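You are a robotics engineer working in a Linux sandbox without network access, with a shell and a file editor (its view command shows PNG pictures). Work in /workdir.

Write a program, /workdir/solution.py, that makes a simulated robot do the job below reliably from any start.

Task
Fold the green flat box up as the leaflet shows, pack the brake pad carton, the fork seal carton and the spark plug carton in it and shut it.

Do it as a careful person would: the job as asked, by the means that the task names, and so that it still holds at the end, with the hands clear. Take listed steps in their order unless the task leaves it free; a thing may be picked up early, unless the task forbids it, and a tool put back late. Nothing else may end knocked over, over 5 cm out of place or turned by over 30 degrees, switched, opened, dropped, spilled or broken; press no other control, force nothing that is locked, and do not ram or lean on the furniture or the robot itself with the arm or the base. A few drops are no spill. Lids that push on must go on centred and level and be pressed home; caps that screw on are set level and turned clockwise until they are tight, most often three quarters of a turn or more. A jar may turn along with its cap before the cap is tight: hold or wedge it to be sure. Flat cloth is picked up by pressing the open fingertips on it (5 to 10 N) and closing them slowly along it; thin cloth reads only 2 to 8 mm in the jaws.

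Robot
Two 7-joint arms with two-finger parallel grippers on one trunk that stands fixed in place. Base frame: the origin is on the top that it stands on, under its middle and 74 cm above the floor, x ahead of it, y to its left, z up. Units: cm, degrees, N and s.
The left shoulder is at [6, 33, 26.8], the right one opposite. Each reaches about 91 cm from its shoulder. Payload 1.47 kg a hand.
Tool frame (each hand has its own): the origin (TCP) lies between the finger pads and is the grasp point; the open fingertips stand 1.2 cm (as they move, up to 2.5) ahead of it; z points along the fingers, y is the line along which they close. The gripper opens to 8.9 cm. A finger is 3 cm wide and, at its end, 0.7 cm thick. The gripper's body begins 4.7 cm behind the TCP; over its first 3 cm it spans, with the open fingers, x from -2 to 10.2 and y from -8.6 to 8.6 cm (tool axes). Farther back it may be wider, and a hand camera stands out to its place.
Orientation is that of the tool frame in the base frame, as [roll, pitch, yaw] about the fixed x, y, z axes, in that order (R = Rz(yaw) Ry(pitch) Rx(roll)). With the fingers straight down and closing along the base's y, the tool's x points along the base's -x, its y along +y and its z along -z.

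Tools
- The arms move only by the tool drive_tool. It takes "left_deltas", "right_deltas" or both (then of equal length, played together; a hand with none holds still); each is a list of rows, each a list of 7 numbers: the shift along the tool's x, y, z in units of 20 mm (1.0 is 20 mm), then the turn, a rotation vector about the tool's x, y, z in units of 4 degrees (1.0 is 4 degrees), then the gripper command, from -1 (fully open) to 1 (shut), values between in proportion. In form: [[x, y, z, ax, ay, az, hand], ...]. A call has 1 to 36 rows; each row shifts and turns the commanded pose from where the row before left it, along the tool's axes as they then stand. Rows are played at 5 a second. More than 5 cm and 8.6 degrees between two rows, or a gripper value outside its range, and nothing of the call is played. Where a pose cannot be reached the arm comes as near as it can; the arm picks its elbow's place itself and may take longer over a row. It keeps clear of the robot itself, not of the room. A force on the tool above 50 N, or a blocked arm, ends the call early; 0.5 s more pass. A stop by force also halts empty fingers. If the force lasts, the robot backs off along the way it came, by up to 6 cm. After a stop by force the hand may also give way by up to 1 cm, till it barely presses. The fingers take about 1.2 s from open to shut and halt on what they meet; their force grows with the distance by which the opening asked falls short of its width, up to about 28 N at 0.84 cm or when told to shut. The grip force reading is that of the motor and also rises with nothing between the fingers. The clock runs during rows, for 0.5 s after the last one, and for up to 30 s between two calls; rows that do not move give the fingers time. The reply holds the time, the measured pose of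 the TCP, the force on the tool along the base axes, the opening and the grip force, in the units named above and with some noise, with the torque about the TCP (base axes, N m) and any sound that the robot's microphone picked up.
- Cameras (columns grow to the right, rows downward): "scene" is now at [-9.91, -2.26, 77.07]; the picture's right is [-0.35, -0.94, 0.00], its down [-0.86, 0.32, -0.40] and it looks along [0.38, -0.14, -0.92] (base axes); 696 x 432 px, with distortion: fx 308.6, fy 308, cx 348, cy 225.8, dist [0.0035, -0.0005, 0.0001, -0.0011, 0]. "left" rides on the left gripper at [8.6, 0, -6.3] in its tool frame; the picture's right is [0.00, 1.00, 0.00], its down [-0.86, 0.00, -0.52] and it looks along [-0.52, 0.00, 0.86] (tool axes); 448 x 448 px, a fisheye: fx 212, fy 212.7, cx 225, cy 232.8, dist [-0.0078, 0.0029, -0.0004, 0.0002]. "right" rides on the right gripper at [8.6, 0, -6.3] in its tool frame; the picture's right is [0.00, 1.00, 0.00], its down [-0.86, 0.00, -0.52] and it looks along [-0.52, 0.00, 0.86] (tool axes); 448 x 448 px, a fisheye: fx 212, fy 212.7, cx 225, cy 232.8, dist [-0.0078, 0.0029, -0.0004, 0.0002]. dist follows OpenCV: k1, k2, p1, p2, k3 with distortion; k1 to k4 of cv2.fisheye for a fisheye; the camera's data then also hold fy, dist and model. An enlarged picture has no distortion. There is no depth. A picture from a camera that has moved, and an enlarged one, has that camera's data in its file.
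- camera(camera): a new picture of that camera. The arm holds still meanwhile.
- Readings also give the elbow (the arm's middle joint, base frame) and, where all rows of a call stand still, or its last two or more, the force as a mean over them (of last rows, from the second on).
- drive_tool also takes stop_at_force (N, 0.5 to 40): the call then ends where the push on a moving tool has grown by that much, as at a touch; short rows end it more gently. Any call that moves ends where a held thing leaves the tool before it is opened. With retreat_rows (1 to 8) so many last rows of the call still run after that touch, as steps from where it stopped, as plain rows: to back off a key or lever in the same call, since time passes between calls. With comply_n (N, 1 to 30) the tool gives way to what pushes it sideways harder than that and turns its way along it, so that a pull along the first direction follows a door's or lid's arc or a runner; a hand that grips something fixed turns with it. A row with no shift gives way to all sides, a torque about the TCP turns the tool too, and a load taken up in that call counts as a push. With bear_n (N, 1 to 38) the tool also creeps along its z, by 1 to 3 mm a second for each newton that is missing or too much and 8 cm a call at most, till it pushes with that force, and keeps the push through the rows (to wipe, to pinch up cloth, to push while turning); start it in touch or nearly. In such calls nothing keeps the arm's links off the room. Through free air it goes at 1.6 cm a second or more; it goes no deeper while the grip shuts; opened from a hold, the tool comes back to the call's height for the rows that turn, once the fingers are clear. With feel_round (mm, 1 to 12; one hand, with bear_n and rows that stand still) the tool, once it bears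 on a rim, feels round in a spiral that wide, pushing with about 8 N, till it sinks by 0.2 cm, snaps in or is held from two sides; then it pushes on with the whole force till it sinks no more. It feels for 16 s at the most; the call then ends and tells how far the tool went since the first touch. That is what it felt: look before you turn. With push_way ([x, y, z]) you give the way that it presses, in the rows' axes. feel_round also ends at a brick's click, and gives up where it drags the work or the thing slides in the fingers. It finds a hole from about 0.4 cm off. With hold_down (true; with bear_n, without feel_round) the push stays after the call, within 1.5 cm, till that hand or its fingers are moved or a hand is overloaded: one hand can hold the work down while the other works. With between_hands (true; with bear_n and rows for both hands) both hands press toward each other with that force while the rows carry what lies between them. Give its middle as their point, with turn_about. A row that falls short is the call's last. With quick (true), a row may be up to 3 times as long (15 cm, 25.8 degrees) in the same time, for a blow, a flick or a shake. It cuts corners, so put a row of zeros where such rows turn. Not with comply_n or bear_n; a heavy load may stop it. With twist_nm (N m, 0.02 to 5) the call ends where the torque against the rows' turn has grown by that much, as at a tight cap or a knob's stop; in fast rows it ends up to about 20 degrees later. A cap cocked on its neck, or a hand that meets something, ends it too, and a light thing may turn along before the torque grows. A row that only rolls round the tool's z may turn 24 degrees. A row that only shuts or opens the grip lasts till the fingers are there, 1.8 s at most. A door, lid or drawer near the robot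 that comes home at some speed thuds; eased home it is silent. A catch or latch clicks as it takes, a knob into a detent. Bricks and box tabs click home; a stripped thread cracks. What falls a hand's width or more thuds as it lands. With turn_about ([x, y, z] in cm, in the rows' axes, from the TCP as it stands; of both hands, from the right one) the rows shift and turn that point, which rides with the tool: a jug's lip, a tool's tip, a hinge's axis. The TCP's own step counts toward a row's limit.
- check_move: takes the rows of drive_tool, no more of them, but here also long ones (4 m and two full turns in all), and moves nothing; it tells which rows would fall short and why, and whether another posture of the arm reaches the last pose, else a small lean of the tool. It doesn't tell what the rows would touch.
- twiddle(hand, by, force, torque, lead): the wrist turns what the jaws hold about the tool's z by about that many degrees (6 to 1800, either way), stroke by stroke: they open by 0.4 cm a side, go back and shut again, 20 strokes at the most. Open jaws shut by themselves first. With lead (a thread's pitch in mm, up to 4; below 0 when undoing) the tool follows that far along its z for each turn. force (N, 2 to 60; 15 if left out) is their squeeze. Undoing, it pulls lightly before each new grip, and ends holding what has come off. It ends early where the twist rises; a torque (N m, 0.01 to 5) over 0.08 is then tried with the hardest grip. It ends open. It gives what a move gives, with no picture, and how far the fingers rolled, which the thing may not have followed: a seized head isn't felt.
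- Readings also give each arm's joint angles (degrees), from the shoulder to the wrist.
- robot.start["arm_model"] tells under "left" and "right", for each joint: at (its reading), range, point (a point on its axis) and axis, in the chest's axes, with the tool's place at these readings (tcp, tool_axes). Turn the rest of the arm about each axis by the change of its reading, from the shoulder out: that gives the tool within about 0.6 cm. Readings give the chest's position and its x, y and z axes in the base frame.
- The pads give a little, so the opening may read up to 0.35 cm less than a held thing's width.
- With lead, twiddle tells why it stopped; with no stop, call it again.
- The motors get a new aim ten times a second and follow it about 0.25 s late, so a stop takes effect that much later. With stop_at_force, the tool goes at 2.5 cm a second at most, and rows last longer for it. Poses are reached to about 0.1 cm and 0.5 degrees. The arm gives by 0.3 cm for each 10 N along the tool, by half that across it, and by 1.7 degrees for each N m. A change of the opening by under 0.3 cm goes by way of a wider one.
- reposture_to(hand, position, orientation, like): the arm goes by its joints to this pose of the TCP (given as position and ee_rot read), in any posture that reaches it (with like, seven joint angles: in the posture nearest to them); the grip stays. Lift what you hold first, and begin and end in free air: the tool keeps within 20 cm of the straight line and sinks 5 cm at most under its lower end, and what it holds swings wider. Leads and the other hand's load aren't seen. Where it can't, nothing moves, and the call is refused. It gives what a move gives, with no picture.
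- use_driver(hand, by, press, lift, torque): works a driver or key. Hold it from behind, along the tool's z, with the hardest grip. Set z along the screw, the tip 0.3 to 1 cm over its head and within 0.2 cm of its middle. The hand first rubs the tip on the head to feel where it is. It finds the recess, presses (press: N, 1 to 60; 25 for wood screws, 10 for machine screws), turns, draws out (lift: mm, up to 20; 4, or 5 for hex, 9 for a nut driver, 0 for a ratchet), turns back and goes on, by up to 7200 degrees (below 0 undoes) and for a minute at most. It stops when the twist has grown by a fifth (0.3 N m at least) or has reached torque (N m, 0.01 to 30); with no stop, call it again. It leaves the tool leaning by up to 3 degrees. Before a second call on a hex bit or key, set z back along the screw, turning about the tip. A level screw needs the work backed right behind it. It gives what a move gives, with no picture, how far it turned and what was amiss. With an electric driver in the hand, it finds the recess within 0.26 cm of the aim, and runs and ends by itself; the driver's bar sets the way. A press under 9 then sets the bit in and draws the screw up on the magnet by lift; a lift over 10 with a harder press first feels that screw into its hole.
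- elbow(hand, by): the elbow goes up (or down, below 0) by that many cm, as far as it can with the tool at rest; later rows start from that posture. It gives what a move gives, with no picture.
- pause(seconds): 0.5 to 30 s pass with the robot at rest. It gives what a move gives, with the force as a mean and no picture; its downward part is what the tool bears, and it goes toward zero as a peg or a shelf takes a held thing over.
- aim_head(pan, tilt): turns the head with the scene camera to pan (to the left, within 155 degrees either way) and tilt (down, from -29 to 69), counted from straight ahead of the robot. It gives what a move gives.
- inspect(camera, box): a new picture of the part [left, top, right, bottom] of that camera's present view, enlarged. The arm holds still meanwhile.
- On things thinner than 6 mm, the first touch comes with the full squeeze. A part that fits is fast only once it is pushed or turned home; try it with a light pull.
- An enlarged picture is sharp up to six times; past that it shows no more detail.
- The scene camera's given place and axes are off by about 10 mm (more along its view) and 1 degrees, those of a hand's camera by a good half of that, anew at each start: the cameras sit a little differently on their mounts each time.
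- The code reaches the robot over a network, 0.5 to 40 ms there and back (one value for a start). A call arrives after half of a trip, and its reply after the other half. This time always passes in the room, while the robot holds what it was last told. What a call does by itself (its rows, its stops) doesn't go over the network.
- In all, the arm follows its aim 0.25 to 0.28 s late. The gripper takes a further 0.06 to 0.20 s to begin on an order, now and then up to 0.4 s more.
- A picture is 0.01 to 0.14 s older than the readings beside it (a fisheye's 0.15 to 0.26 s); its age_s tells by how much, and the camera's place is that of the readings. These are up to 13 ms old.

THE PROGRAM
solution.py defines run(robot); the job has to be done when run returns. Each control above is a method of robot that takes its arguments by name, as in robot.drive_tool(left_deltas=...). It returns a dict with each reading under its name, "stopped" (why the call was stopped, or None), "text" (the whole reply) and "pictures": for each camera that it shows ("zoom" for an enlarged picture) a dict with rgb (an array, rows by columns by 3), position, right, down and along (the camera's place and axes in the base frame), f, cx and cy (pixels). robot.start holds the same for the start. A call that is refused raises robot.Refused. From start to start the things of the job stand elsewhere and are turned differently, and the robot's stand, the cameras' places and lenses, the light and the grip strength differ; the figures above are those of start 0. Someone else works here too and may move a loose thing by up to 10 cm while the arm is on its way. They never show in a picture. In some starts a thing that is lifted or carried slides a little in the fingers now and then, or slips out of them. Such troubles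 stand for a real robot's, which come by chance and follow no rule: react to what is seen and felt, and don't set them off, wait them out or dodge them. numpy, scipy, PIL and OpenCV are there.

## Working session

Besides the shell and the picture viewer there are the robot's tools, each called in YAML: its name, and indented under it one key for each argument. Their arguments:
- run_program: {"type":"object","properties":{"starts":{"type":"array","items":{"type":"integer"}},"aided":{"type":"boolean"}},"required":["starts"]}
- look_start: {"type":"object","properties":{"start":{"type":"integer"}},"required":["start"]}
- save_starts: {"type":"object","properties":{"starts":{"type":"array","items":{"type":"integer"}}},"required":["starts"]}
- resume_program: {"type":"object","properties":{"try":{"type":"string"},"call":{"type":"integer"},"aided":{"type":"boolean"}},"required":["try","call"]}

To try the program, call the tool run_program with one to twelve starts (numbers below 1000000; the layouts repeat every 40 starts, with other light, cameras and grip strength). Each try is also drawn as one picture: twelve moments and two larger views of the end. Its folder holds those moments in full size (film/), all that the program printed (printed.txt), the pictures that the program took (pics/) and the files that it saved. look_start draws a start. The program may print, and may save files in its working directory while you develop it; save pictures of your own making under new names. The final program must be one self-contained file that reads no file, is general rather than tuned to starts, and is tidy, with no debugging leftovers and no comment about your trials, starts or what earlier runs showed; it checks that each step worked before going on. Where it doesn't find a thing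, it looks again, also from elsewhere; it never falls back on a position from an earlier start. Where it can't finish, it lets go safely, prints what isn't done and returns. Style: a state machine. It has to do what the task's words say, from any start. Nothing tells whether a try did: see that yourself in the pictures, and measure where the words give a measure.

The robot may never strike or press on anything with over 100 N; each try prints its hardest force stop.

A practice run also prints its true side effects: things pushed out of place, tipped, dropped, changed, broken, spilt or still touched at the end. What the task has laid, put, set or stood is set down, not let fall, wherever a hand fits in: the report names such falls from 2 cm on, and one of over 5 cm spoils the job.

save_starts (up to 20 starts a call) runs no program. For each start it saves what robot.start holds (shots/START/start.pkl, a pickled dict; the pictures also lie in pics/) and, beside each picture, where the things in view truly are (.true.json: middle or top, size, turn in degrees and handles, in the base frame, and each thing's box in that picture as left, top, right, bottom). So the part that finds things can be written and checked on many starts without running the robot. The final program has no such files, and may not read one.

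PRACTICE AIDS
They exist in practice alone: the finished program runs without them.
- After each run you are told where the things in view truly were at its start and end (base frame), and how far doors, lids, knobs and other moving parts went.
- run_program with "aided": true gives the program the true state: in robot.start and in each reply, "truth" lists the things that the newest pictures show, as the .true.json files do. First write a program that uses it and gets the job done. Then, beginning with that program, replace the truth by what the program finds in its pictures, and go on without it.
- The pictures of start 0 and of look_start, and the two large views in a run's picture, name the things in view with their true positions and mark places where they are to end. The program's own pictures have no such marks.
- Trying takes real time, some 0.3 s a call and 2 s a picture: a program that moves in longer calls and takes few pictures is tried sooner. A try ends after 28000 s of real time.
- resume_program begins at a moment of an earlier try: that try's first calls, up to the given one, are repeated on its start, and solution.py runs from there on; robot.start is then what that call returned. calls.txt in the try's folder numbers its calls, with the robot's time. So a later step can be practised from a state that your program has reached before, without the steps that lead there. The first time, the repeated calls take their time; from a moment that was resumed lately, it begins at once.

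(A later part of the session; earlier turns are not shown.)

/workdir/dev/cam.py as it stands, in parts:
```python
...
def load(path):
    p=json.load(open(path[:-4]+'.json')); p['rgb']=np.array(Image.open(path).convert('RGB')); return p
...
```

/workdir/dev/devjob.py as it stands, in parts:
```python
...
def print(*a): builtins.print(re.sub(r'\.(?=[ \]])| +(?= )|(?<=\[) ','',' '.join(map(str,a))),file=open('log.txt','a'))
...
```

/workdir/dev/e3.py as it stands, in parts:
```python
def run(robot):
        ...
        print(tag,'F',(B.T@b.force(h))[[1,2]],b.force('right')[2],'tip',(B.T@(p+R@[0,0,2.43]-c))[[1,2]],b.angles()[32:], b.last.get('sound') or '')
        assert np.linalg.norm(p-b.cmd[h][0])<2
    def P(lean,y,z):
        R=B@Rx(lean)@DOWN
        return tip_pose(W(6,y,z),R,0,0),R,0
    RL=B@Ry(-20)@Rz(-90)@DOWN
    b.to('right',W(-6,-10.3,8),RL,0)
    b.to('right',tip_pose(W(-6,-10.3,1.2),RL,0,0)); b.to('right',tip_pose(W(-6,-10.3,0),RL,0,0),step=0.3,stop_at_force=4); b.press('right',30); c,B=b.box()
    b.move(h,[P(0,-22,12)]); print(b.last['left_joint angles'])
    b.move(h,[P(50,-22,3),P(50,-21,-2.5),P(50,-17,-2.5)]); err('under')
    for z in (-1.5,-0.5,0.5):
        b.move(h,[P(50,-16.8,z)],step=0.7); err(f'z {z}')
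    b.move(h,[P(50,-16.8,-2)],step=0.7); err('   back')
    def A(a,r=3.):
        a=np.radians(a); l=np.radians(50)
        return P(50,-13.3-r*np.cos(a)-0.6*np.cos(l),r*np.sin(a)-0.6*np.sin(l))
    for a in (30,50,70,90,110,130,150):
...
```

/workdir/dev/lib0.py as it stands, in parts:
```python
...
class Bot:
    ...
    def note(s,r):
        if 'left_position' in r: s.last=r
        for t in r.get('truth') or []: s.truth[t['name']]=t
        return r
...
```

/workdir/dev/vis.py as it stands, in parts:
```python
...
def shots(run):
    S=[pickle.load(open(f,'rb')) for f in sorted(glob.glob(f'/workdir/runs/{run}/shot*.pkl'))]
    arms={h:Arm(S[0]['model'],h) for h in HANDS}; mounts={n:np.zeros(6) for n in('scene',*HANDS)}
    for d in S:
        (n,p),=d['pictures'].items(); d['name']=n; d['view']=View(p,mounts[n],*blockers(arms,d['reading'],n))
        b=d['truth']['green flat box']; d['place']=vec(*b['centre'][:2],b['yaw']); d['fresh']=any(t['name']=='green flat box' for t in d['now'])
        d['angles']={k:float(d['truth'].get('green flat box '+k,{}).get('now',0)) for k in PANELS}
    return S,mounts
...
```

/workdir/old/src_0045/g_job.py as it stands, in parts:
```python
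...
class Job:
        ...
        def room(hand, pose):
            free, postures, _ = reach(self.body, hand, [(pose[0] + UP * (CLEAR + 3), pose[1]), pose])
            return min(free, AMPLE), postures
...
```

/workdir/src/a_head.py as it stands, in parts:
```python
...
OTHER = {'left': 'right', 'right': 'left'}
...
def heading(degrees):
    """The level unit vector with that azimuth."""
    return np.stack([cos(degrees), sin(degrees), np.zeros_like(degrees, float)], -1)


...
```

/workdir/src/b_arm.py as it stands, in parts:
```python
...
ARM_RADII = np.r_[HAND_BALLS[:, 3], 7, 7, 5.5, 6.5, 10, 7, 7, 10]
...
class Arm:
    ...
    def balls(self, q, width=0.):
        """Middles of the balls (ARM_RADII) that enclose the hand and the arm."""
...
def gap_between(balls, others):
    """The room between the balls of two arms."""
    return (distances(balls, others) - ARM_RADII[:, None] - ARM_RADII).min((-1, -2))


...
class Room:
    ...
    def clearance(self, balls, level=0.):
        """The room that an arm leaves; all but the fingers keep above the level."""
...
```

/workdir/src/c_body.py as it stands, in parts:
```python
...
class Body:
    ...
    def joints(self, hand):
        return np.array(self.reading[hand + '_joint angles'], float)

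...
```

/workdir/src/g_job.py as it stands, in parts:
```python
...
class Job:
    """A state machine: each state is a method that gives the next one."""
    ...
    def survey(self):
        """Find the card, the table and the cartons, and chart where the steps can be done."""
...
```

```bash
cd /workdir; cat src/d_vision.py
```

```text
# ---------------------------------------------------------------- seeing

CARD = 0.3      # its thickness
WALL = 4.8      # the height of the box's walls
SIDE_X, WALL_Y, EAR_Y, LID_Y, WING_X, FLAP_Y = 9.65, 8.16, 7.81, 12.94, 9.2, 28.24     # the creases of the flat card
COLOURS = {     # above zero for the colour, from the logarithms of red over green and of green over blue
    'grey': lambda red, yellow: 0.15 - np.hypot(red - 0.04, yellow - 0.02),
    'green': lambda red, yellow: np.minimum(-0.07 - red, yellow - 0.08),
    'red': lambda red, yellow: np.minimum(red - 0.22, 0.45 * (red - 0.1) - yellow),
    'yellow': lambda red, yellow: np.minimum(yellow - 0.3 - 1.1 * red, np.minimum(red + 0.1, 0.36 - red)),
    'blue': lambda red, yellow: np.minimum(-0.09 - yellow, 0.06 - red)}
MAST_BALLS = np.array([(x, 0, 9.5, 4.3) for x in np.arange(-10, 6, 2.5)] + [(0, 0, 2, 5.3), (0, 0, 6, 5.3)]
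                      + [(-0.26 * (z - 8), 0, z, 3.3) for z in range(12, 45, 3)])


class View:
    """A picture, with the parts that the robot hides; the mount is the camera's shift and turn in its own axes."""

    def __init__(self, picture, mount, arm_balls):
        self.picture, self.mount, self.fisheye = picture, mount, picture.get('model') == 'fisheye'
        self.focal, self.centre = vec(picture['f'], picture['fy']), vec(picture['cx'], picture['cy'])
        self.logs = np.log(cv2.GaussianBlur(picture['rgb'].astype(np.float32), (0, 0), 0.6) + 4)
        self.chroma = self.logs[..., 0] - self.logs[..., 1], self.logs[..., 1] - self.logs[..., 2]
        self.open = 1 - np.float32(self.hidden(arm_balls))

    def hidden(self, arm_balls):
        """The pixels that show the robot, its mast or nothing."""
        def covered(balls, margin):
            middles = (balls[:, :3] - self.eye) @ self.axes
            tangents = np.sqrt(np.maximum(norm(middles) ** 2 - (margin * balls[:, 3]) ** 2, 0))
            return (rays @ middles.T > norm(rays)[..., None] * tangents).any(-1)
        height, width = self.logs.shape[:2]
        pixels = np.stack(np.meshgrid(np.arange(1.5, width, 4), np.arange(1.5, height, 4)), -1)
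        flat = (pixels - self.centre) / self.focal
        off = norm(flat)[..., None]
        rays = np.concatenate([flat, off / np.tan(off) if self.fisheye else np.ones_like(off)], -1)
        framed = self.fisheye & ((off[..., 0] > 1.07) | (pixels[..., 1] > 0.79 * height))    # lens rim and gripper body
        near, hidden = (cv2.resize(np.uint8(part), (width, height))
                        for part in (covered(np.r_[arm_balls, MAST_BALLS], 1.5), framed | covered(MAST_BALLS, 1)))
        robot = cv2.morphologyEx(near & (self.colour('grey') > 0), cv2.MORPH_OPEN, np.ones((3, 3)))
        return hidden | cv2.dilate(robot, np.ones((5, 5)))

    @property
    def axes(self):
        given = np.array([self.picture[key] for key in ('right', 'down', 'along')]).T
        return given @ Rotation.from_rotvec(self.mount[3:], degrees=True).as_matrix()

    @property
    def eye(self):
        return self.picture['position'] + self.axes @ self.mount[:3]

    def pixels(self, points):
        """Where points show in the picture."""
        local = (points - self.eye) @ self.axes
        flat, depth, k = local[..., :2], local[..., 2:], self.picture['dist']
        if self.fisheye:
            off = norm(flat)[..., None] + 1e-9
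            angle = np.arctan2(off, depth)
            flat = flat / off * angle * np.polyval([*k[::-1], 1], np.minimum(angle, 1.2) ** 2)
        else:
            flat = flat / np.maximum(depth, 1e-3)
            square, skew = np.minimum(norm(flat)[..., None] ** 2, 3), vec(k[3], k[2])
            stretch = np.polyval([k[4], k[1], k[0], 1], square) + 2 * np.clip(flat, -2, 2) @ skew[:, None]
            flat = flat * stretch + square * skew
        return np.clip(self.centre + self.focal * flat, -9, 9999).astype(np.float32)

    def sample(self, image, points):
        """The values of an image at a grid of points; not a number where they are hidden."""
        pixels = self.pixels(points)
        return np.where(cv2.remap(self.open, pixels, None, cv2.INTER_LINEAR) > 0.99,
                        cv2.remap(image, pixels, None, cv2.INTER_LINEAR), np.nan)

    def colour(self, name):
        return COLOURS[name](*self.chroma)

    @cached_property
    def against_wood(self):
        """How much redder, yellower and brighter each pixel is than the table, as learnt from what looks like wood."""
        parts = *self.chroma, self.logs[..., 1].copy()
        red, yellow, _ = table = [self.sample(part, table_grid(vec(15, 0), 60, 1.)) for part in parts]
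        likely = (yellow > np.maximum(0.12, 0.8 * red)) & (yellow < 0.5) & (red > 0.05)
        return [part - np.percentile(np.r_[seen[likely], usual], rank)
                for part, seen, usual, rank in zip(parts, table, (0.17, 0.28, 4.9), (50, 50, 75))]

    def wood(self):
        """Above zero where the table shows."""
        red, yellow, _ = self.against_wood
        return np.min([0.11 + yellow, 0.25 - yellow, 0.13 + red, yellow + 0.075 - 1.2 * red], 0)

    def evidence(self, name):
        """1 for a colour and -1 for others; print tells little, and the glossy cartons glare more than the table."""
        rgb, shown = self.picture['rgb'], self.colour(name) > 0
        if name == 'yellow':    # where it glares, it is only a little yellower than the wood, but brighter
            red, yellow, bright = self.against_wood
            pale = (yellow > np.maximum(2 * red + 0.09, -0.08)) & (red < -0.02) & (self.chroma[0] > 0.01)
            shown |= pale & (bright > 0.25) & (rgb[..., 0] < 248)
        unclear = (self.colour('grey') > -0.04) | (rgb.max(2) > 247)
        return np.select([shown, rgb.min(2) > 240, unclear], [1, 0.4, -0.1], -1)

    def shadow(self, points, level=0.):
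        """Where the rays through points meet a level."""
        eye = self.eye
        return eye + (points - eye) * (eye[2] - level) / np.maximum(eye[2] - points[..., 2:], 0.3 * eye[2])


def table_grid(centre, reach, pitch, level=0.):
    """A square of points round a centre."""
    steps = np.arange(-int(reach / pitch), int(reach / pitch) + 1) * pitch
    return np.stack(np.broadcast_arrays(centre[0] + steps[:, None], centre[1] + steps, level), -1)


def votes(views, images, points):
    """What the image of each view has at points, or 0 if it does not see them, shared among the views that do."""
    values = np.array([view.sample(np.float32(image), points) for view, image in zip(views, images)])
    steep = np.array([view.eye[2] > 0.4 * norm(points * [1, 1, 0] - view.eye) for view in views])
    seen = steep & np.isfinite(values)
    return np.float32(np.where(seen, values, 0) / np.maximum(seen.sum(0), 1))


def silhouettes(views, solids, place, level, half, pitch):
    """How much of each cell of a grid round a place the solids hide from each view."""
    size = 2 * half + 1
    insides = np.zeros((len(views), 3 * size, 3 * size), np.float32)
    for (view, inside), solid in itertools.product(zip(views, insides), solids):
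        corners = (view.shadow(to_base(place, solid), level)[:, :2] - place[:2]) / pitch + half
        cv2.fillConvexPoly(inside, cv2.convexHull(np.int32(16 * (3 * corners[:, ::-1] + 1))), 1., shift=4)
    return insides.reshape(-1, size, 3, size, 3).mean((2, 4))


def search(views, colour, solids, centre, reach, yaws, pitch):
    """The place, within reach of a centre, where convex solids best cover a colour that ends at their outline.

    Also tells how much of them was in view, and how well what was in view agreed."""
    span, level = 1.5 * norm(np.concatenate(solids)).max() + 3, np.concatenate(solids)[:, 2].mean()
    grid, half = table_grid(centre, reach + span, pitch, level), int(span / pitch)
    maps = votes(views, [view.evidence(colour) for view in views], grid)
    spots, best = grid[half:-half, half:-half], (-np.inf,)
    within = norm(spots[..., :2] - centre[:2]) <= reach
    for yaw in yaws:
        insides = silhouettes(views, solids, vec(*centre[:2], yaw), level, half, pitch)
        rims = 2 * ndimage.gaussian_filter(insides, (0, 1.2 / pitch, 1.2 / pitch)) * (1 - insides)
        scores = sum(cv2.matchTemplate(labels, inside, cv2.TM_CCORR)
                     - cv2.matchTemplate(np.maximum(labels, 0), rim, cv2.TM_CCORR)
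                     for labels, inside, rim in zip(maps, insides, rims))
        i, j = np.unravel_index(np.where(within, scores, -np.inf).argmax(), scores.shape)
        if scores[i, j] > best[0]:
            seen = (np.abs(maps[:, i:i + 2 * half + 1, j:j + 2 * half + 1]) * insides).sum() + 1
            whole = insides.sum((1, 2)).mean() + 1
            best = scores[i, j], vec(*spots[i, j, :2], yaw), seen / whole, scores[i, j] / seen
    return best[1:]


def find_carton(views, carton, centre, reach, level, any_yaw=True):
    """The place of a carton that stands at a level within reach of a centre, and how surely it was seen."""
    solids = [np.array(list(itertools.product((-0.5, 0.5), (-0.5, 0.5), (0, 1)))) * carton.size + level * UP]
    place = centre
    for radius, spacing, pitch in ((reach, 22.5, 0.5), (3, 9., 0.25)):
        yaws = np.arange(0, carton.symmetry, spacing) if any_yaw else centre[2:]
        place = search(views, carton.colour, solids, place, radius, yaws, pitch)[0]
    place, seen, agreed = search(views, carton.colour, solids, place, 0.8, place[2] + np.arange(-8, 9, 2.), 0.125)
    return place, agreed * min(1, seen / 0.6)


def find_table(views):
    """The yaw and the corners of the rectangle round the robot that holds most wood."""
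    half, images = 125, [np.sign(np.maximum(view.wood(), view.colour('green'))) for view in views]
    top, options = votes(views, images, table_grid(vec(0, 0), half, 1.)).sum(0) - 0.05, []
    for yaw in np.arange(0, 180, 0.5):
        turned = cv2.warpAffine(top, cv2.getRotationMatrix2D((half, half), -yaw, 1), top.shape)
        spans = [(half - 20, half + 20)] * 2
        for axis in (0, 1, 0, 1):
            sums = np.cumsum(np.take(turned, range(*spans[1 - axis]), 1 - axis).sum(1 - axis))
            spans[axis] = sums[:half - 10].argmin() + 1, sums[half + 10:].argmax() + half + 11
        low, high = np.transpose(spans) - half - 0.5
        if np.diff(high - low) <= 0:    # X runs along the longer edge
            options.append((sums[spans[1][1] - 1] - sums[spans[1][0] - 1], yaw, low, high))
    return max(options, key=lambda option: option[0])[1:]


def find_room(views, feet, card):
    """The table, and the leaflet that stands along its edge by the wall."""
    def shown(images, points):
        return (votes(views, images, to_base(places, points)) > 0).any(0).mean(1)

    def round_foot(margins):
        return np.concatenate([along([(-x, 2, 0), (-x, -y, 0), (x, -y, 0), (x, 2, 0)], 2)
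                               for x, y in np.add.outer(margins, (21, 9.6))])
    (yaw, low, high), best = find_table(views), (-np.inf,)
    face = np.array([(x, 13.5 * up - 9.6, 26.5 * up) for x in np.linspace(-19, 19, 20) for up in np.arange(1, 8) / 10])
    under, around = round_foot((-0.4, -1.4, -2.4)), round_foot((0.4, 1.4, 2.4))
    greens, woods = [view.colour('green') for view in views], [view.wood() for view in views]
    blank = to_base(card.place, card.marks[::16])
    for _ in range(2):      # either long edge may be the one by the wall
        places = np.array(list(itertools.product(np.arange(low[0] + 15, high[0] - 12), high[1] - np.arange(10, 16),
                                                 range(-6, 7, 3))))
        places = (spun(places, yaw) + UP * yaw)[:, None]
        places = places[(np.abs(from_base(places, blank)) > [19, 6, 9]).any(2).all(1)]
        scores = 5 * np.minimum(shown(greens, face), 0.15) + shown(list(map(np.maximum, woods, greens)), around)
        scores -= 1.5 * shown(woods, under) + np.abs(places[:, 0, 2] - yaw) / 300
        if scores.max() > best[0]:
            best = scores.max(), Room(yaw, low, high, places[scores.argmax(), 0], feet)
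        yaw, low, high = yaw + 180, -high, -low
    return best[1]


def symmetric(half):
    """The outline of a panel in the middle of the card, from one half of it."""
    return [(-half[0][0], half[0][1])] + half + [(-x, y) for x, y in half[:0:-1]]


def flipped(outline):
    """The outline of a panel's twin on the other side."""
    outline = [(-x, y) for x, y in outline]
    return outline[1::-1] + outline[:1:-1]


PANELS = {      # the panel that each hangs on, and its flat outline: anticlockwise, beginning with that crease
    'floor': (None, symmetric([(SIDE_X, -WALL_Y), (SIDE_X, WALL_Y)])),
    'front wall': ('floor', symmetric([(-9.8, -WALL_Y), (-9.8, -12.96)])),
    'wall top': ('front wall', symmetric([(-9.4, -12.96), (-9.4, -13.64)])),
    'inner wall': ('wall top', symmetric([(-9.37, -13.64), (-9.05, -18.25)])),
    'back wall': ('floor', symmetric([(9.68, WALL_Y), (9.68, LID_Y)])),
    'lid': ('back wall', symmetric([(WING_X, LID_Y), (WING_X, FLAP_Y)])),
    'lid flap': ('lid', symmetric([(8.7, FLAP_Y), (7.4, 32.23)])),
    'right side': ('floor', [(SIDE_X, EAR_Y), (SIDE_X, -EAR_Y), (14.44, -EAR_Y), (14.44, EAR_Y)]),
    'right front ear': ('right side', [(14.25, -EAR_Y), (9.95, -EAR_Y), (9.95, -13.76), (13.25, -13.76),
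                                       (14.25, -11.7)]),
    'right back ear': ('right side', [(9.95, EAR_Y), (14.25, EAR_Y), (14.25, 11.35), (13.28, 13.35), (9.95, 13.35)]),
    'right lid wing': ('lid', [(WING_X, 27.65), (WING_X, 13.45), (10.3, 14), (11.3, 14.85), (12.36, 16.35),
                               (13.18, 18.25), (13.18, 26.05)])}
PANELS.update({name.replace('right', 'left'): (parent.replace('right', 'left'), flipped(outline))
               for name, (parent, outline) in PANELS.items() if name.startswith('right')})


class Card:
    """The box as hinged slabs, green on their faces and creases but not on their cut edges, fitted to pictures."""

    def __init__(self):
        self.place, self.angles = np.zeros(3), dict.fromkeys(PANELS, 0.)
        self.outlines = [np.array([(x, y, CARD / 2) for x, y in outline]) for _, outline in PANELS.values()]
        self.moves = np.eye(len(PANELS), dtype=bool)      # the creases that move each panel
        for i, (parent, _) in enumerate(PANELS.values()):
            if parent:
                self.moves[i] |= self.moves[list(PANELS).index(parent)]
        self.planes = np.tile([0., 0, 1, CARD], (len(PANELS), 9, 1))    # that bound each slab: normal and offset
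        self.green = np.ones((len(PANELS), 9), bool)
        self.planes[:, 1], marks = (0, 0, -1, 0), []
        for i, outline in enumerate(self.outlines):
            for k, (a, b) in enumerate(zip(outline, np.roll(outline, -1, 0)), 2):
                way, count = (b - a) / norm(b - a), int(norm(b - a) / 0.6) + 1
                outward = np.cross(way, UP)
                beside = ((a + b) / 2 + 0.05 * outward)[:2].tolist()
                self.planes[i, k] = *outward, outward @ a
                self.green[i, k] = any(cv2.pointPolygonTest(np.float32(other), beside, False) > 0
                                       for _, other in PANELS.values())
                marks += [(i, *(a + share * (b - a) + face * UP), *way)
                          for share in (np.arange(count) + 0.5) / count for face in (-CARD / 2, CARD / 2)]
        marks = np.array(marks)     # points along the slabs' edges: panel, place and direction
        self.owners, self.marks, self.ways = marks[:, 0].astype(int), marks[:, 1:4], marks[:, 4:]
        middles = np.array([outline.mean(0) for outline in self.outlines])[self.owners]
        self.spots = middles + (self.marks - middles) * np.random.default_rng(0).uniform(0.2, 0.95, (len(marks), 1))

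    def frames(self, place):
        """The rotation and the shift that take each panel from the flat card to where it is."""
        frames = {None: (turn(UP, place[2]), place * [1, 1, 0])}
        for (name, (parent, _)), (a, b, *_) in zip(PANELS.items(), self.outlines):
            (rotation, shift), fold = frames[parent], turn((b - a) / norm(b - a), self.angles[name] * bool(parent))
            frames[name] = rotation @ fold, shift + rotation @ (a - fold @ a)
        return (np.array([frames[name][k] for name in PANELS]) for k in (0, 1))

    def folded(self, points):
        """Points of the flat card, one for each mark, where the folds and the card's place take them."""
        rotations, shifts = self.frames(self.place)
        return np.einsum('nij,nj->ni', rotations[self.owners], points) + shifts[self.owners]

    def solids(self):
        """The corners of the folded panels, in the box frame."""
        return [outline @ rotation.T + shift
                for outline, rotation, shift in zip(self.outlines, *self.frames(np.zeros(3)))]

    def cast(self, eye, points):
        """Whether the rays through points meet green card, and at which share of the way they meet the card."""
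        rotations, shifts = self.frames(self.place)
        normals = self.planes[..., :3] @ rotations.swapaxes(1, 2)
        room = self.planes[..., 3] + np.einsum('pkc,pc->pk', normals, shifts - eye)
        slopes = np.tensordot(points - eye, normals, (1, 2)) + 1e-12
        entries, exits = np.where(slopes < 0, room / slopes, 0), np.where(slopes > 0, room / slopes, np.inf)
        shares = np.where(entries.max(2) < exits.min(2), entries.max(2), np.inf)
        rays, panels = np.arange(len(points)), shares.argmin(1)
        return self.green[panels, entries[rays, panels].argmax(1)] & np.isfinite(shares.min(1)), shares.min(1)

    def borders(self, view, reach):
        """Marks where the green should end in a view: panel, point, way out of the green, pixel size,
        and how far along that way it does end, which is infinite if not within reach."""
        eye, points = view.eye, self.folded(self.marks)
        across = np.cross(points - eye, self.folded(self.marks + self.ways) - points)
        fit = np.isfinite(view.sample(view.open, points[None])[0]) & (norm(across) > 0.3 * norm(points - eye))
        owners, points, across = self.owners[fit], points[fit], across[fit] / norm(across[fit])[:, None]
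        pixel = norm(points - eye) / view.focal[0]
        beside = points + np.multiply.outer([-0.2, -1, -1.8, 0.2, 1, 1.8], pixel[:, None] * across)
        green, share = (part.reshape(2, 3, -1) for part in self.cast(eye, beside.reshape(-1, 3)))
        fit = (green.all(1) & ~green.any(1)[::-1]).any(0) & (share[:, 0].max(0) > 1 - 0.1 / norm(points - eye))
        across = across * (2 * green[0, 0, :, None] - 1)
        owners, points, pixel, across = owners[fit], points[fit], pixel[fit], across[fit]
        if not len(points):
            return owners, points, across, pixel, pixel
        steps = np.linspace(-1, 1, 41) * (reach + 3 * pixel[:, None])
        values = view.sample(view.colour('green'), points[:, None] + steps[..., None] * across[:, None])
        inner, outer = values[:, :-1], values[:, 1:]
        ends = steps[:, :-1] + np.diff(steps) * inner / np.maximum(inner - outer, 1e-6)
        ends = np.where((inner > 0) & (outer <= 0), ends, np.inf)
        return owners, points, across, pixel, ends[np.arange(len(ends)), np.abs(ends).argmin(1)]

    def misfits(self, view, mounts, reach):
        """For the borders in a view: how they shift with the place, the folds and the mounts, how far off they are,
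        and how much of that may be noise."""
        rotations, shifts = self.frames(self.place)
        ends = np.einsum('pij,pkj->kpi', rotations, [outline[:2] for outline in self.outlines]) + shifts
        creases = (ends[1] - ends[0]) / norm(ends[1] - ends[0])[:, None]
        owners, points, across, pixel, miss = self.borders(view, reach)
        by_yaw = np.radians(np.cross(points - self.place * [1, 1, 0], across)[:, 2:])
        by_fold = np.radians(np.einsum('npi,pi->np', np.cross(points[:, None] - ends[0], across[:, None]), creases))
        by_mount = -np.c_[across @ view.axes, np.radians(np.cross(points - view.eye, across) @ view.axes)]
        slopes = [across[:, :2], by_yaw, by_fold * self.moves[owners]]
        slopes += [by_mount * (mount is view.mount) for mount, _ in mounts]
        return np.concatenate(slopes, 1), miss, np.hypot(0.08, 0.8 * pixel)

    def fit(self, views, doubt, mounts, reaches):
        """Move the card, and the mounts that come with a doubt, until its borders lie on those of the views.

        Tells the share of the borders that do, or nothing if they leave the place in doubt."""
        def state():
            return np.concatenate([self.place, list(self.angles.values()), *(mount for mount, _ in mounts)])
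        raised = self.moves @ (np.array(list(self.angles.values())) != 0)
        doubts = [doubt, [1e-3], np.where(raised, 6., 1.)[1:], *(np.full(6, spread) for _, spread in mounts)]
        prior, firmness = state(), np.diag(np.concatenate(doubts) ** -2.)
        prior[3 + len(PANELS):] = 0
        for reach in reaches:
            slopes, miss, noise = map(np.concatenate, zip(*(self.misfits(view, mounts, reach) for view in views)))
            found, change = np.isfinite(miss), np.zeros(len(prior))
            agreed = np.abs(miss) < 2.5 * noise
            slopes, miss, noise = slopes[found], miss[found], noise[found]
            for _ in range(4):
                weights = (3 * noise) ** -2 / (1 + ((miss - slopes @ change) / np.maximum(noise, reach / 3)) ** 2) ** 2
                knowledge = firmness + slopes.T @ (weights[:, None] * slopes)
                change = np.linalg.solve(knowledge, slopes.T @ (weights * miss) + firmness @ (prior - state()))
            self.place, folds, *rest = np.split(state() + change, np.cumsum([3, len(PANELS)] + [6] * len(mounts)))
            self.angles = dict(zip(PANELS, folds * raised))
            for (mount, _), value in zip(mounts, rest):
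                mount[:] = value
        return agreed.sum() / (len(agreed) + 5) * (np.diag(np.linalg.inv(knowledge))[:3] < [0.25, 0.25, 4]).all()

    def gauge(self, views, shapes):
        """Take on those fold angles that explain the views clearly better than unlike ones; tells if some do."""
        known, scores, spots = self.angles, [], []
        chosen = self.moves[:, [list(PANELS).index(name) for name in shapes[0]]].any(1)[self.owners]
        for shape in shapes:
            self.angles = known | shape
            spots.append(self.folded(self.spots)[chosen])
        spots = np.random.default_rng(0).choice(np.concatenate(spots), 300)
        greens = [np.nan_to_num(view.sample(np.float32(view.evidence('green')), spots[None])[0]) for view in views]
        for shape in shapes:
            self.angles = known | shape
            miss = np.concatenate([self.borders(view, 0.2)[4] for view in views])
            covered = sum(green @ self.cast(view.eye, spots)[0] for view, green in zip(views, greens))
            scores.append(np.maximum(1 - (miss / 0.3) ** 2, -1).sum() + covered)
        best, angles = np.argmax(scores), np.array([list(shape.values()) for shape in shapes])
        unlike = np.abs(angles - angles[best])[:, :2].sum(1) > 25
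        clear = scores[best] > np.array(scores)[unlike].max(initial=-np.inf) + 16
        self.angles = known | shapes[best] if clear else known
        return clear


class Eyes:
    """The cameras, with what is known of how they sit on their mounts, and the card as they last saw it."""

    def __init__(self, body):
        self.body, self.card = body, Card()
        self.mounts = {camera: np.zeros(6) for camera in ('scene', *HANDS)}
        self.doubts = {'scene': 1., 'left': 0.5, 'right': 0.5}      # about the mounts, in cm and degrees

    def view(self, camera):
        body, balls = self.body, []
        picture = body.call('camera', camera=camera)['pictures'][camera]
        for hand, arm in body.arms.items():
            own = np.c_[arm.balls(body.joints(hand), body.opening(hand)), ARM_RADII]
            balls += [np.delete(own, slice(8, len(HAND_BALLS) + 2), 0) if hand == camera else own]
            balls += [[(*arm.foot[:2], z, 6) for z in (0, 12)]]
        return View(picture, self.mounts[camera], np.concatenate(balls))

    def views(self, cameras):
        self.body.call('pause', seconds=0.5)
        return [self.view(camera) for camera in cameras]

    def panorama(self):
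        """The whole table from the head, and what the hands see of it."""
        views = self.views(self.mounts)
        for pan in (-90, 0, 90):
            self.body.call('aim_head', pan=pan, tilt=60)
            views += self.views(['scene'])
        return views

    def overview(self):
        """The card from the head and from both hands."""
        self.body.call('aim_head', pan=float(azimuth(self.card.place)), tilt=60)
        return self.views(self.mounts)

    def fit_card(self, views, place, angles, rough):
        """Fit the card from a first guess; tells how well it then agrees with the views."""
        self.card.place, self.card.angles = place, dict(angles)
        reaches = (2.5, 2., 1.6, 1.2, 0.8, 0.5, 0.3, 0.2)[2 * (not rough):]
        mounts = [(self.mounts[camera], doubt) for camera, doubt in self.doubts.items()]
        return self.card.fit(views, (2., 2., 5.) if rough else (1., 1., 4.), mounts, reaches)

    def find_card(self, views, anywhere=False):
        """Fit the card where it was, else round about or anywhere; tells if that worked."""
        card, trials = self.card, []
        known, angles, solids = card.place, card.angles, card.solids()
        for centre, reach, swing in [(known, 0, 0), (known, 14, 40), (vec(25, 0, 0), 90, 180)][:2 + anywhere]:
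            place = centre
            if reach:
                yaws = centre[2] + np.arange(-swing, swing + 1, 5.)
                place = search(views, 'green', solids, centre, reach, yaws, 1.)[0]
                place = search(views, 'green', solids, place, 4, place[2] + np.arange(-8, 9, 2.), 0.5)[0]
            trials.append((self.fit_card(views, place, angles, reach > 0), card.place))
            if trials[-1][0] > 0.8:
                return True
            for camera in self.doubts:
                self.mounts[camera][:] = 0
        agreement, place = max(trials, key=lambda trial: trial[0])
        if agreement > 0.55:
            return self.fit_card(views, place, angles, False) > 0
        card.place, card.angles = known, angles
        return False
```

```bash
cd /workdir; cat dev/devjob.py dev/mk.sh; cat /tmp/m1.py; cat /tmp/y1.py; ls runs | tail -22; cat runs/069_start66/log.txt | cut -c1-200; ls runs/069_start66 runs/069_start68 | head -80
```

```text
import pickle,time
T0=time.time()
np.set_printoptions(precision=1, suppress=True, linewidth=220)
import builtins
def print(*a): builtins.print(re.sub(r'\.(?=[ \]])| +(?= )|(?<=\[) ','',' '.join(map(str,a))),file=open('log.txt','a'))
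def short(n): return ''.join(w[0] for w in n.split()).upper()
_fc=find_carton
def find_carton(views,c,centre,reach,level,**k):
    p,q=_fc(views,c,centre,reach,level,**k); t=JOB.T.get(c.name); print(f'   carton {c.colour} r{reach} q{q:.2f}',p,t and ('err',(p-JOB.at(c.name))[:2],t['centre'][2],t['tilt'])); return p,q
class Dev(Job):
    last={}; n=0; MAXCALLS=1500; MAXTIME=3500
    def __init__(s,robot):
        global JOB; JOB=s
        super().__init__(robot); s.T={}; s.note(robot.start); call=s.body.call; s.shots=0
        def c(tool,**k):
            r=call(tool,**k); s.note(r); s.n+=1
            if s.n>s.MAXCALLS or time.time()-T0>s.MAXTIME: print('LIMIT',s.n,time.time()-T0); raise SystemExit('too many calls')
            if r.get('stopped'): print('   STOP',r['stopped'][8:].replace('the force on the tool ','').replace('(the readings are from after the stop)','').split(';')[0][:80])
            for l in r['text'].split('\n'):
                if 'out of reach' in l or not l.startswith(('left','right','clock','chest','head','taken','stopped','stops')): print('   TEXT',l[:140])
            if r.get('pictures'):
                pickle.dump(dict(pictures=r['pictures'],truth=dict(s.T),now=r.get('truth'),reading={k:v for k,v in s.body.reading.items() if k not in('pictures','truth')},done=[x.name for x in s.done],place=s.place,angles=dict(s.card.angles),mounts=s.eyes.mounts,model={k:v for k,v in robot.start.items() if k not in('pictures','truth')}),open(f'shot{s.shots:03d}.pkl','wb')); s.shots+=1
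            return r
        s.body.call=c; fit=s.eyes.fit_card; gauge=s.card.gauge
        def f(views,place,angles,rough):
            q=fit(views,place,angles,rough); b=s.T.get('green flat box')
            print(f'   fit#{s.shots} n{len(views)} q{q:.2f}',s.place if rough or not b else '',b and f"err{from_base(s.place,vec(*b['centre']))[:2]} {wrap(s.place[2]-b['yaw']):.1f}" or ''); return q
        def g(views,shapes):
            ok=gauge(views,shapes); print('   gauge',ok,' '.join(f"{short(n)} {s.card.angles[n]:.0f}/{s.T.get('green flat box '+n,{}).get('now',0):.0f}" for n in shapes[0])); return ok
        s.eyes.fit_card=f; s.card.gauge=g
    def note(s,r):
        for t in r.get('truth') or []: s.T[t['name']]=t
    def at(s,n): t=s.T[n]; return vec(*t['centre'][:2],t['yaw'])
    def survey(s):
        n=super().survey(); r=s.body.room; print('room',r.yaw,r.low,r.high,r.leaflet,f'real {time.time()-T0:.0f}s')
        pickle.dump(dict(room=(r.yaw,r.low,r.high,r.leaflet),place=s.place,cartons=[c.place for c in s.cartons],start={k:v for k,v in s.body.robot.start.items() if k not in('pictures','truth')}),open('survey.pkl','wb')); return n
    def plan(s):
        n=super().plan()
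        print(f"t{s.body.reading['clock']:.0f} r{time.time()-T0:.0f} #{s.n} ==",n.__name__,s.step and s.step.name,s.place,s.agenda[0][1][-1] if n==s.slide else ''); return n
    def watch(s,tag):
        if tag=='pinched':
            c=to_base(s.place,vec(0,6,0)); s.body.call('aim_head',pan=float(azimuth(c)),tilt=float(min(68,np.degrees(np.arctan2(72,norm(c))))))
        elif tag in('tucked','left'): s.body.call('camera',camera='scene')
        s.log(tag)
    def angles(s):
        b=s.T.get('green flat box')
        return f"d{from_base(s.place,vec(*b['centre']))[:2].round(1)} t{b['tilt']} "+' '.join(f"{short(n[15:])}={t['now']:.0f}" for n,t in sorted(s.T.items()) if 'now' in t and abs(t['now']-s.last.get(n,0))>1.5 and not s.last.update({n:t['now']})) if b else ''
    def log(s,tag,other=None):
        h=s.stance.worker; R=turn(UP,-s.place[2])
        if other:
            p,Q=s.body.pose(other); tag+=str(from_base(s.place,p+Q[:,2]*2.45-Q[:,0]*1.5).round(1))
        print(f"  {tag:8s} t{s.body.reading['clock']:.0f} {h[0]} tip{s.tip().round(1)} F{(R@s.body.force(h)).round(0)} H{(R@s.body.force(OTHER[h])).round(0)} w{s.body.opening(h):.1f} | ".replace(' w0.0','')+s.angles().replace(' t0 ',' '))
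def run(robot):
    import traceback
    try: Dev(robot).run()
    except Exception: print(traceback.format_exc()); raise
#!/bin/bash
# mk.sh NAME: development build; mk.sh final: the file alone, without the logging lines
cd /workdir; S="src/a_head.py src/b_arm.py src/c_body.py src/d_vision.py src/e_steps.py src/f_plan.py src/g_job.py"
if [ "$1" = final ]; then
  python - $S <<'P'
import sys,re
t='\n\n\n'.join(open(f).read().strip() for f in sys.argv[1:])+'\n'
open('solution.py','w').write(re.sub(r'(?m)^ *(job|self)\.(log|watch)\(.*\n','',t))
P
else cat $S dev/devjob.py dev/$1.py > solution.py; fi
python -m py_compile solution.py
import sys,pickle,resource,time,glob,tracemalloc
import numpy as np
src=''.join(open(f).read()+'\n' for f in sorted(glob.glob('/workdir/src/*.py')))
exec(src)
d='/workdir/runs/'+sys.argv[1]
shots=[pickle.load(open(f'{d}/shot{i:03d}.pkl','rb')) for i in range(6)]
class R:
    Refused=KeyError
    def __init__(s): s.start=shots[0]['model']; s.i=0
    def pause(s,**k): return {}
    def aim_head(s,**k): return {}
    def camera(s,camera):
        s.i+=1; return dict(shots[s.i-1]['reading'],pictures=shots[s.i-1]['pictures'])
def wrapit(name):
    f=globals()[name]
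    def g(*a,**k):
        tracemalloc.reset_peak(); t=time.process_time(); r=f(*a,**k)
        print(name,f'{time.process_time()-t:.1f}s peak',tracemalloc.get_traced_memory()[1]>>20,'MB rss',resource.getrusage(0).ru_maxrss>>10); return r
    globals()[name]=g
for n in('find_table','find_room','Chart'): wrapit(n)
tracemalloc.start()
j=Job(R()); print(j.survey()); r=j.body.room; print(r)
tracemalloc.reset_peak();t=time.process_time(); print(j.plan(),time.process_time()-t,tracemalloc.get_traced_memory()[1]>>20,resource.getrusage(0).ru_maxrss>>10)
import sys; sys.path.insert(0,'/workdir/dev')
exec(open('/workdir/dev/vis.py').read())
def one(run,k):
    d=pickle.load(open(f'/workdir/runs/{run}/shot{k:03d}.pkl','rb')); arms={h:Arm(d['model'],h) for h in HANDS}
    (n,p),=d['pictures'].items(); d['name']=n; d['view']=View(p,d['mounts'][n].copy(),*blockers(arms,d['reading'],n))
    b=d['truth']['green flat box']; d['true']=vec(*b['centre'][:2],b['yaw'])
    d['tangles']={k:float(d['truth'].get('green flat box '+k,{}).get('now',0)) for k in PANELS}
    return d
if __name__=='__main__':
    ims=[];L=[]
    for a in sys.argv[1:]:
        r,k,col=a.split(':'); v=one(r if '_' in r else '064_start'+r,int(k))['view']; ims.append(draw(v,None,1)); L.append(a)
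        if col: ims.append(Image.fromarray((128+127*v.evidence(col)*v.open).astype('u1'))); L.append('')
    mont(ims,'view/a.png',4,labels=L)
065_start33
065_start49
068_start41
068_start44
068_start45
068_start46
068_start51
068_start53
068_start54
068_start59
068_start63
068_start73
069_start46
069_start57
069_start58
069_start60
069_start61
069_start62
069_start66
069_start68
069_start71
069_start76
 fit#6 n6 q0.00 err[52.4 -60.1] 60.0
 fit#6 n6 q0.00 [ 2.5 13 -27 ] err[77.6 -42.5] 33.0
 fit#6 n6 q0.98 [52.9 -60.5 -59.7] err[-0.6 -0.2] 0.3
 carton blue r55 q0.93 [32.5 -41.2 7 ] ('err', array([0.4, -0.3]), 1.0, 0)
 carton yellow r55 q0.47 [56.3 -21.6 29 ] ('err', array([0.4, -0.2]), 1.2, 0)
 carton yellow r90 q0.47 [56.4 -21.5 29 ] ('err', array([0.5, -0.1]), 1.2, 0)
 carton red r55 q0.82 [39.9 -30.9 0 ] ('err', array([0.3, -0.3]), 1.1, 0)
 fit#12 n6 q0.97 err[-0 0] 0.3
 carton yellow r55 q0.00 [20 -65.8 1 ] ('err', array([-35.9, -44.4]), 1.2, 0)
 carton yellow r90 q0.16 [56 -21.4 25 ] ('err', array([0.1, 0 ]), 1.2, 0)
 STOP (left hand): passed its limit at 50 N 
survey: the box and the three cartons are not all to be seen
not done: left side
not done: right side
not done: left front ear
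not done: right front ear
not done: left back ear
not done: right back ear
not done: front wall
not done: left lid wing
not done: right lid wing
not done: lid flap
not done: cartons
not done: lid
runs/069_start66:
calls.txt
film.png
log.txt
printed.txt
shot000.pkl
shot001.pkl
shot002.pkl
shot003.pkl
shot004.pkl
shot005.pkl
shot006.pkl
shot007.pkl
shot008.pkl
shot009.pkl
shot010.pkl
shot011.pkl
solution.py

runs/069_start68:
calls.txt
film.png
log.txt
printed.txt
shot000.pkl
shot001.pkl
shot002.pkl
shot003.pkl
shot004.pkl
shot005.pkl
shot006.pkl
shot007.pkl
shot008.pkl
shot009.pkl
shot010.pkl
shot011.pkl
shot012.pkl
shot013.pkl
shot014.pkl
shot015.pkl
shot016.pkl
shot017.pkl
shot018.pkl
shot019.pkl
shot020.pkl
shot021.pkl
shot022.pkl
shot023.pkl
shot024.pkl
shot025.pkl
shot026.pkl
shot027.pkl
shot028.pkl
shot029.pkl
shot030.pkl
shot031.pkl
shot032.pkl
shot033.pkl
shot034.pkl
shot035.pkl
shot036.pkl
shot037.pkl
shot038.pkl
shot039.pkl
shot040.pkl
shot041.pkl
shot042.pkl
shot043.pkl
shot044.pkl
shot045.pkl
shot046.pkl
shot047.pkl
shot048.pkl
shot049.pkl
shot050.pkl
shot051.pkl
shot052.pkl
shot053.pkl
shot054.pkl
shot055.pkl
```

```bash
cd /workdir; cat runs/069_start66/calls.txt | cut -c1-260; cat runs/069_start66/printed.txt | tail -20 | cut -c1-300
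```

```text
1 1.1 s pause
2 1.1 s camera
3 1.2 s camera
4 1.3 s camera
5 3.1 s aim_head
6 4.1 s pause
7 4.2 s camera
8 6.3 s aim_head
9 7.3 s pause
10 7.3 s camera
11 9.5 s aim_head
12 10.5 s pause
13 10.5 s camera
14 30.9 s reposture_to
15 33.3 s reposture_to
16 34.3 s pause
17 34.3 s camera
18 34.4 s camera
19 34.4 s camera
20 37.6 s aim_head
21 38.6 s pause
22 38.6 s camera
23 40.8 s aim_head
24 41.8 s pause
25 41.8 s camera
26 43.9 s aim_head
27 45.0 s pause
28 45.0 s camera
29 50.8 s reposture_to
30 51.6 s reposture_to
31 52.4 s reposture_to
```

View /workdir/runs/069_start66/film.png

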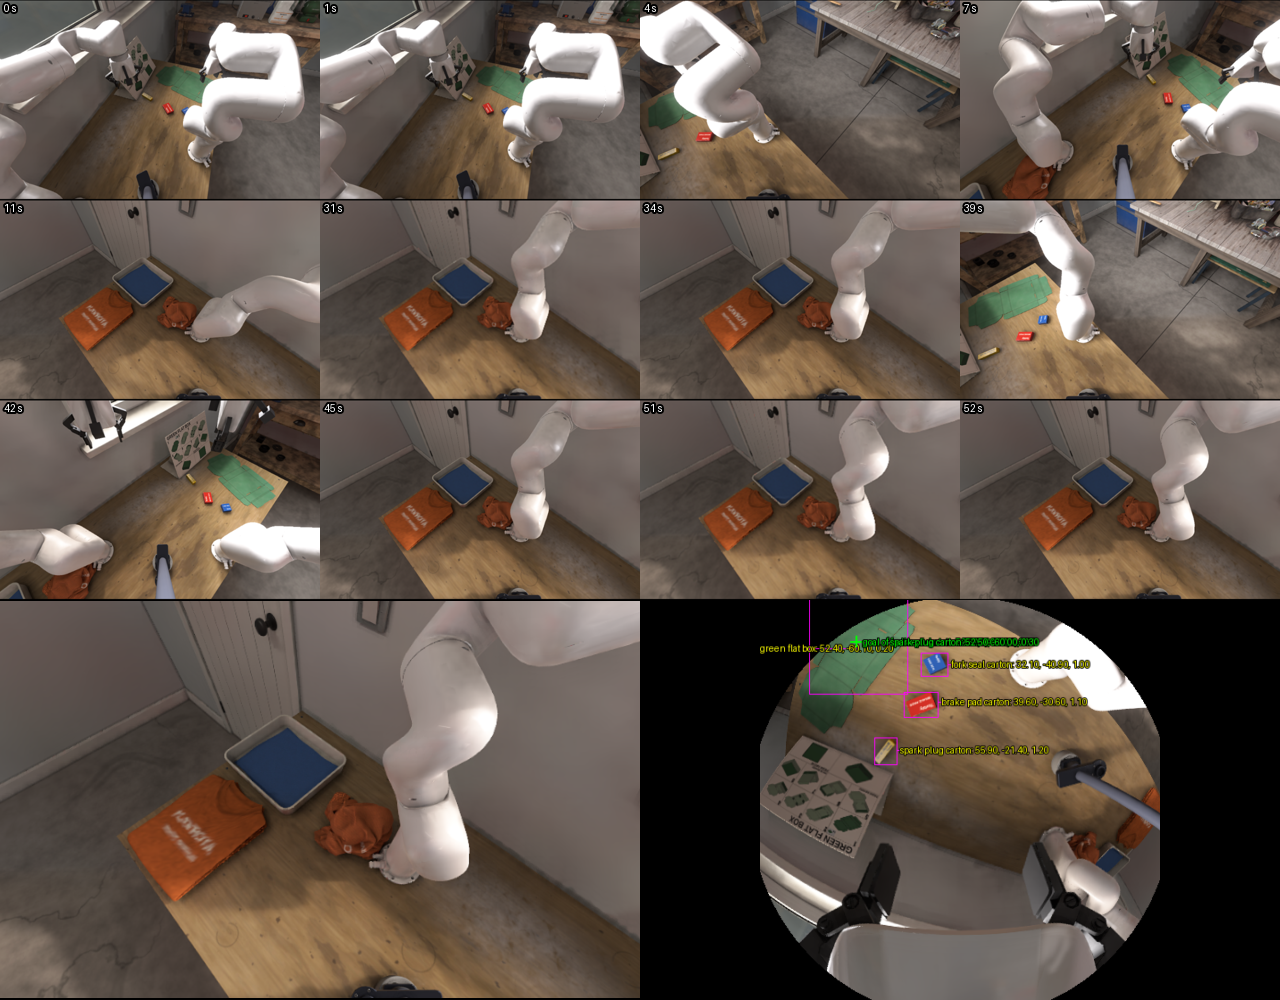

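```bash
cd /workdir; export OMP_NUM_THREADS=1 OPENBLAS_NUM_THREADS=1; cat > /tmp/m3.py <<'E'
import sys,pickle,resource,time,glob
import numpy as np
np.set_printoptions(precision=1,suppress=True,linewidth=200)
src=''.join(open(f).read()+'\n' for f in sorted(glob.glob('/workdir/src/*.py')))
exec(src)
d='/workdir/runs/'+sys.argv[1]
shots=[pickle.load(open(f,'rb')) for f in sorted(glob.glob(d+'/shot*.pkl'))[:12]]
class R:
    Refused=KeyError
    def __init__(s): s.start=shots[0]['model']; s.i=0
    def pause(s,**k): return {}
    def aim_head(s,**k): return {}
    def drive_tool(s,**k): print('drive',k); return dict(stopped=None)
    def reposture_to(s,hand,position,like,orientation):
        b=j.body; q0=b.joints(hand); qs=np.linspace(q0,like,12); balls=b.balls(hand,qs)
        print('repost',hand,q0,'->',np.array(like),np.array(position)); print('   clear',b.room.clearance(balls), '\n   gap',gap_between(balls,b.balls(OTHER[hand],b.joints(OTHER[hand]))))
        print('   wall',(b.room.high[1]-balls@heading(b.room.yaw+90.)-ARM_RADII).min(-1),(b.room.high[1]-balls@heading(b.room.yaw+90.)-ARM_RADII).argmin(-1))
        return {'stopped':None,hand+'_joint angles':like,hand+'_position':position,hand+'_ee_rot':orientation}
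    def camera(s,camera):
        s.i+=1
        if s.i>12: raise SystemExit
        return dict(shots[s.i-1]['reading'],pictures=shots[s.i-1]['pictures'])
j=Job(R())
try: j.survey()
finally: print(j.body.room, j.eyes.mounts)
E
python /tmp/m3.py 069_start66; python - <<'E'
import pickle,json,glob
d=pickle.load(open('/workdir/runs/069_start66/shot011.pkl','rb'))
for k,t in d['truth'].items():
    if 'flat box ' not in k: print(k,{a:b for a,b in t.items() if a not in('name',)})
E
grep -h "^room" runs/06[89]_*/log.txt
```

```text
repost left [  39.2   19.8    9.4   79.7   -3.2   80.8 -131.4] -> [  30.   -25.     0.    95.     0.   110.  -131.4] [31.5 18.3 49.9]
   clear [-11.7 -11.8 -11.8 -11.8 -11.7 -11.5 -12.3 -13.1 -13.8 -14.3 -14.8 -15.1] 
   gap [26.6 27.4 28.3 29.2 29.3 29.6 30.  30.6 31.2 32.  32.9 33.8]
   wall [-11.7 -11.8 -11.8 -11.8 -11.7 -11.5 -12.3 -13.1 -13.8 -14.3 -14.8 -15.1] [18 18 18 18 18 18 10 10 10 10 10 10]
repost right [-53.6 -25.1  15.4 136.3   7.   68.2 137.8] -> [ 30.  -25.    0.   95.    0.  110.  137.8] [ 31.6 -18.2  49.9]
   clear [17.3 17.4 17.7 15.9 12.7 10.2  8.8  8.5  8.6  7.6  7.2  7.5] 
   gap [33.8 34.8 35.9 37.  38.2 38.2 36.1 33.4 30.4 27.5 24.7 22.8]
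   wall [33.  30.1 26.1 22.4 19.1 16.3 14.  12.3 11.1 10.4 10.3 10.8] [18 10 10 10 10 10 10 10 10 10 10 10]
repost left [  28.6  -25.     0.9   95.     0.3  110.  -132. ] -> [ -45.  -25.    0.   95.    0.  110. -132.] [26.9 53.9 49.9]
   clear [-15.  -18.5 -21.8 -24.9 -27.6 -30.  -32.1 -33.8 -35.  -35.8 -36.5 -37.1] 
   gap [22.8 26.2 29.6 32.1 34.8 37.6 40.6 42.2 41.3 40.5 39.6 38.7]
   wall [-15.  -18.5 -21.8 -24.9 -27.6 -30.  -32.1 -33.8 -35.  -35.8 -36.5 -37.1] [10 10 10 10 10 10 10 10 10 10  7  7]
repost right [ 26.9 -25.    2.   95.    0.7 110.  136.8] -> [-45.  -25.    0.   95.    0.  110.  136.8] [ 26.9 -53.9  49.9]
   clear [ 7.5  9.  10.9 13.2 15.9 17.7 17.7 17.7 17.7 17.7 17.7 17.7] 
   gap [38.7 41.9 42.3 41.5 40.6 39.8 38.9 38.1 37.3 36.6 35.9 35.2]
   wall [10.7 11.7 13.1 14.9 17.  19.6 22.4 25.6 28.9 32.5 35.6 35.6] [10 10 10 10 10 10 10 10 10 10 21 21]
Room(yaw=np.float64(315.0), low=array([-55.5, -27.5]), high=array([104.5,  26.5]), leaflet=array([ 47.4, -26.9, 315. ]), feet=[array([ 6., 33.,  0.]), array([  6., -33.,   0.])]) {'scene': array([-0.5, -0. ,  0.8, -0.3, -0.4,  0.5]), 'left': array([ 0.3, -0.1,  0.2, -0. ,  0.4,  0. ]), 'right': array([ 0.1,  0.1, -0.2, -0. , -0.5,  0.1])}
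green flat box {'centre': [52.4, -60.1, 0.2], 'size': [19.3, 16.3, 0.3], 'yaw': -60.0, 'tilt': 0, 'foot_top_z': [0.0, 0.3]}
brake pad carton {'centre': [39.6, -30.6, 1.1], 'size': [7.8, 5.0, 2.2], 'yaw': 0.0, 'tilt': 0, 'foot_top_z': [0.0, 2.2]}
fork seal carton {'centre': [32.1, -40.9, 1.0], 'size': [5.0, 5.0, 2.0], 'yaw': 96.0, 'tilt': 0, 'foot_top_z': [0.0, 2.0]}
spark plug carton {'centre': [55.9, -21.4, 1.2], 'size': [8.8, 2.5, 2.3], 'yaw': 27.0, 'tilt': 0, 'foot_top_z': [0.0, 2.3]}
box leaflet {'centre': [78.5, -20.7, 13.3], 'size': [42.0, 19.3, 26.5], 'yaw': -44.0, 'tilt': 0, 'foot_top_z': [0.0, 26.5]}
room 315.0 [-55.5 -27.5] [102.5 52.5] [79.2 -23.3 315 ] real 606s
room 314.5 [-55.5 -27.5] [102.5 52.5] [83.9 -26.2 314.5] real 640s
room 315.0 [-64.5 -27.5] [92.5 52.5] [67.9 -12 315 ] real 489s
room 313.0 [-95.5 -26.5] [64.5 53.5] [58.1 1.5 313 ] real 421s
room 314.5 [-60.5 -26.5] [97.5 52.5] [79.7 -21.9 317.5] real 589s
room 315.0 [-65.5 -27.5] [93.5 52.5] [67.2 -12.7 321 ] real 490s
room 90.0 [-110.5 -51.5] [47.5 28.5] [-16.5 23.5 90 ] real 604s
room 314.5 [-95.5 -27.5] [62.5 51.5] [55.2 1.6 317.5] real 330s
room 314.5 [-55.5 -26.5] [102.5 51.5] [83.2 -25.5 314.5] real 612s
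room 314.5 [-65.5 -27.5] [92.5 52.5] [76.2 -18.3 314.5] real 443s
room 314.5 [-65.5 -26.5] [92.5 52.5] [72.7 -17.6 317.5] real 424s
room 315.0 [-55.5 -27.5] [106.5 52.5] [84.1 -26.9 318 ] real 512s
room 315.0 [-65.5 -27.5] [92.5 52.5] [77.1 -21.2 312 ] real 475s
room 314.5 [-55.5 -26.5] [102.5 52.5] [83.9 -26.2 314.5] real 511s
room 314.5 [-65.5 -27.5] [92.5 52.5] [77.6 -18.4 314.5] real 470s
room 314.5 [-66.5 -27.5] [93.5 52.5] [74.8 -15.5 314.5] real 472s
room 90.0 [-115.5 -47.5] [42.5 33.5] [-19.5 13.5 90 ] real 399s
room 90.0 [-110.5 -52.5] [47.5 28.5] [-16.5 24.5 90 ] real 508s
```

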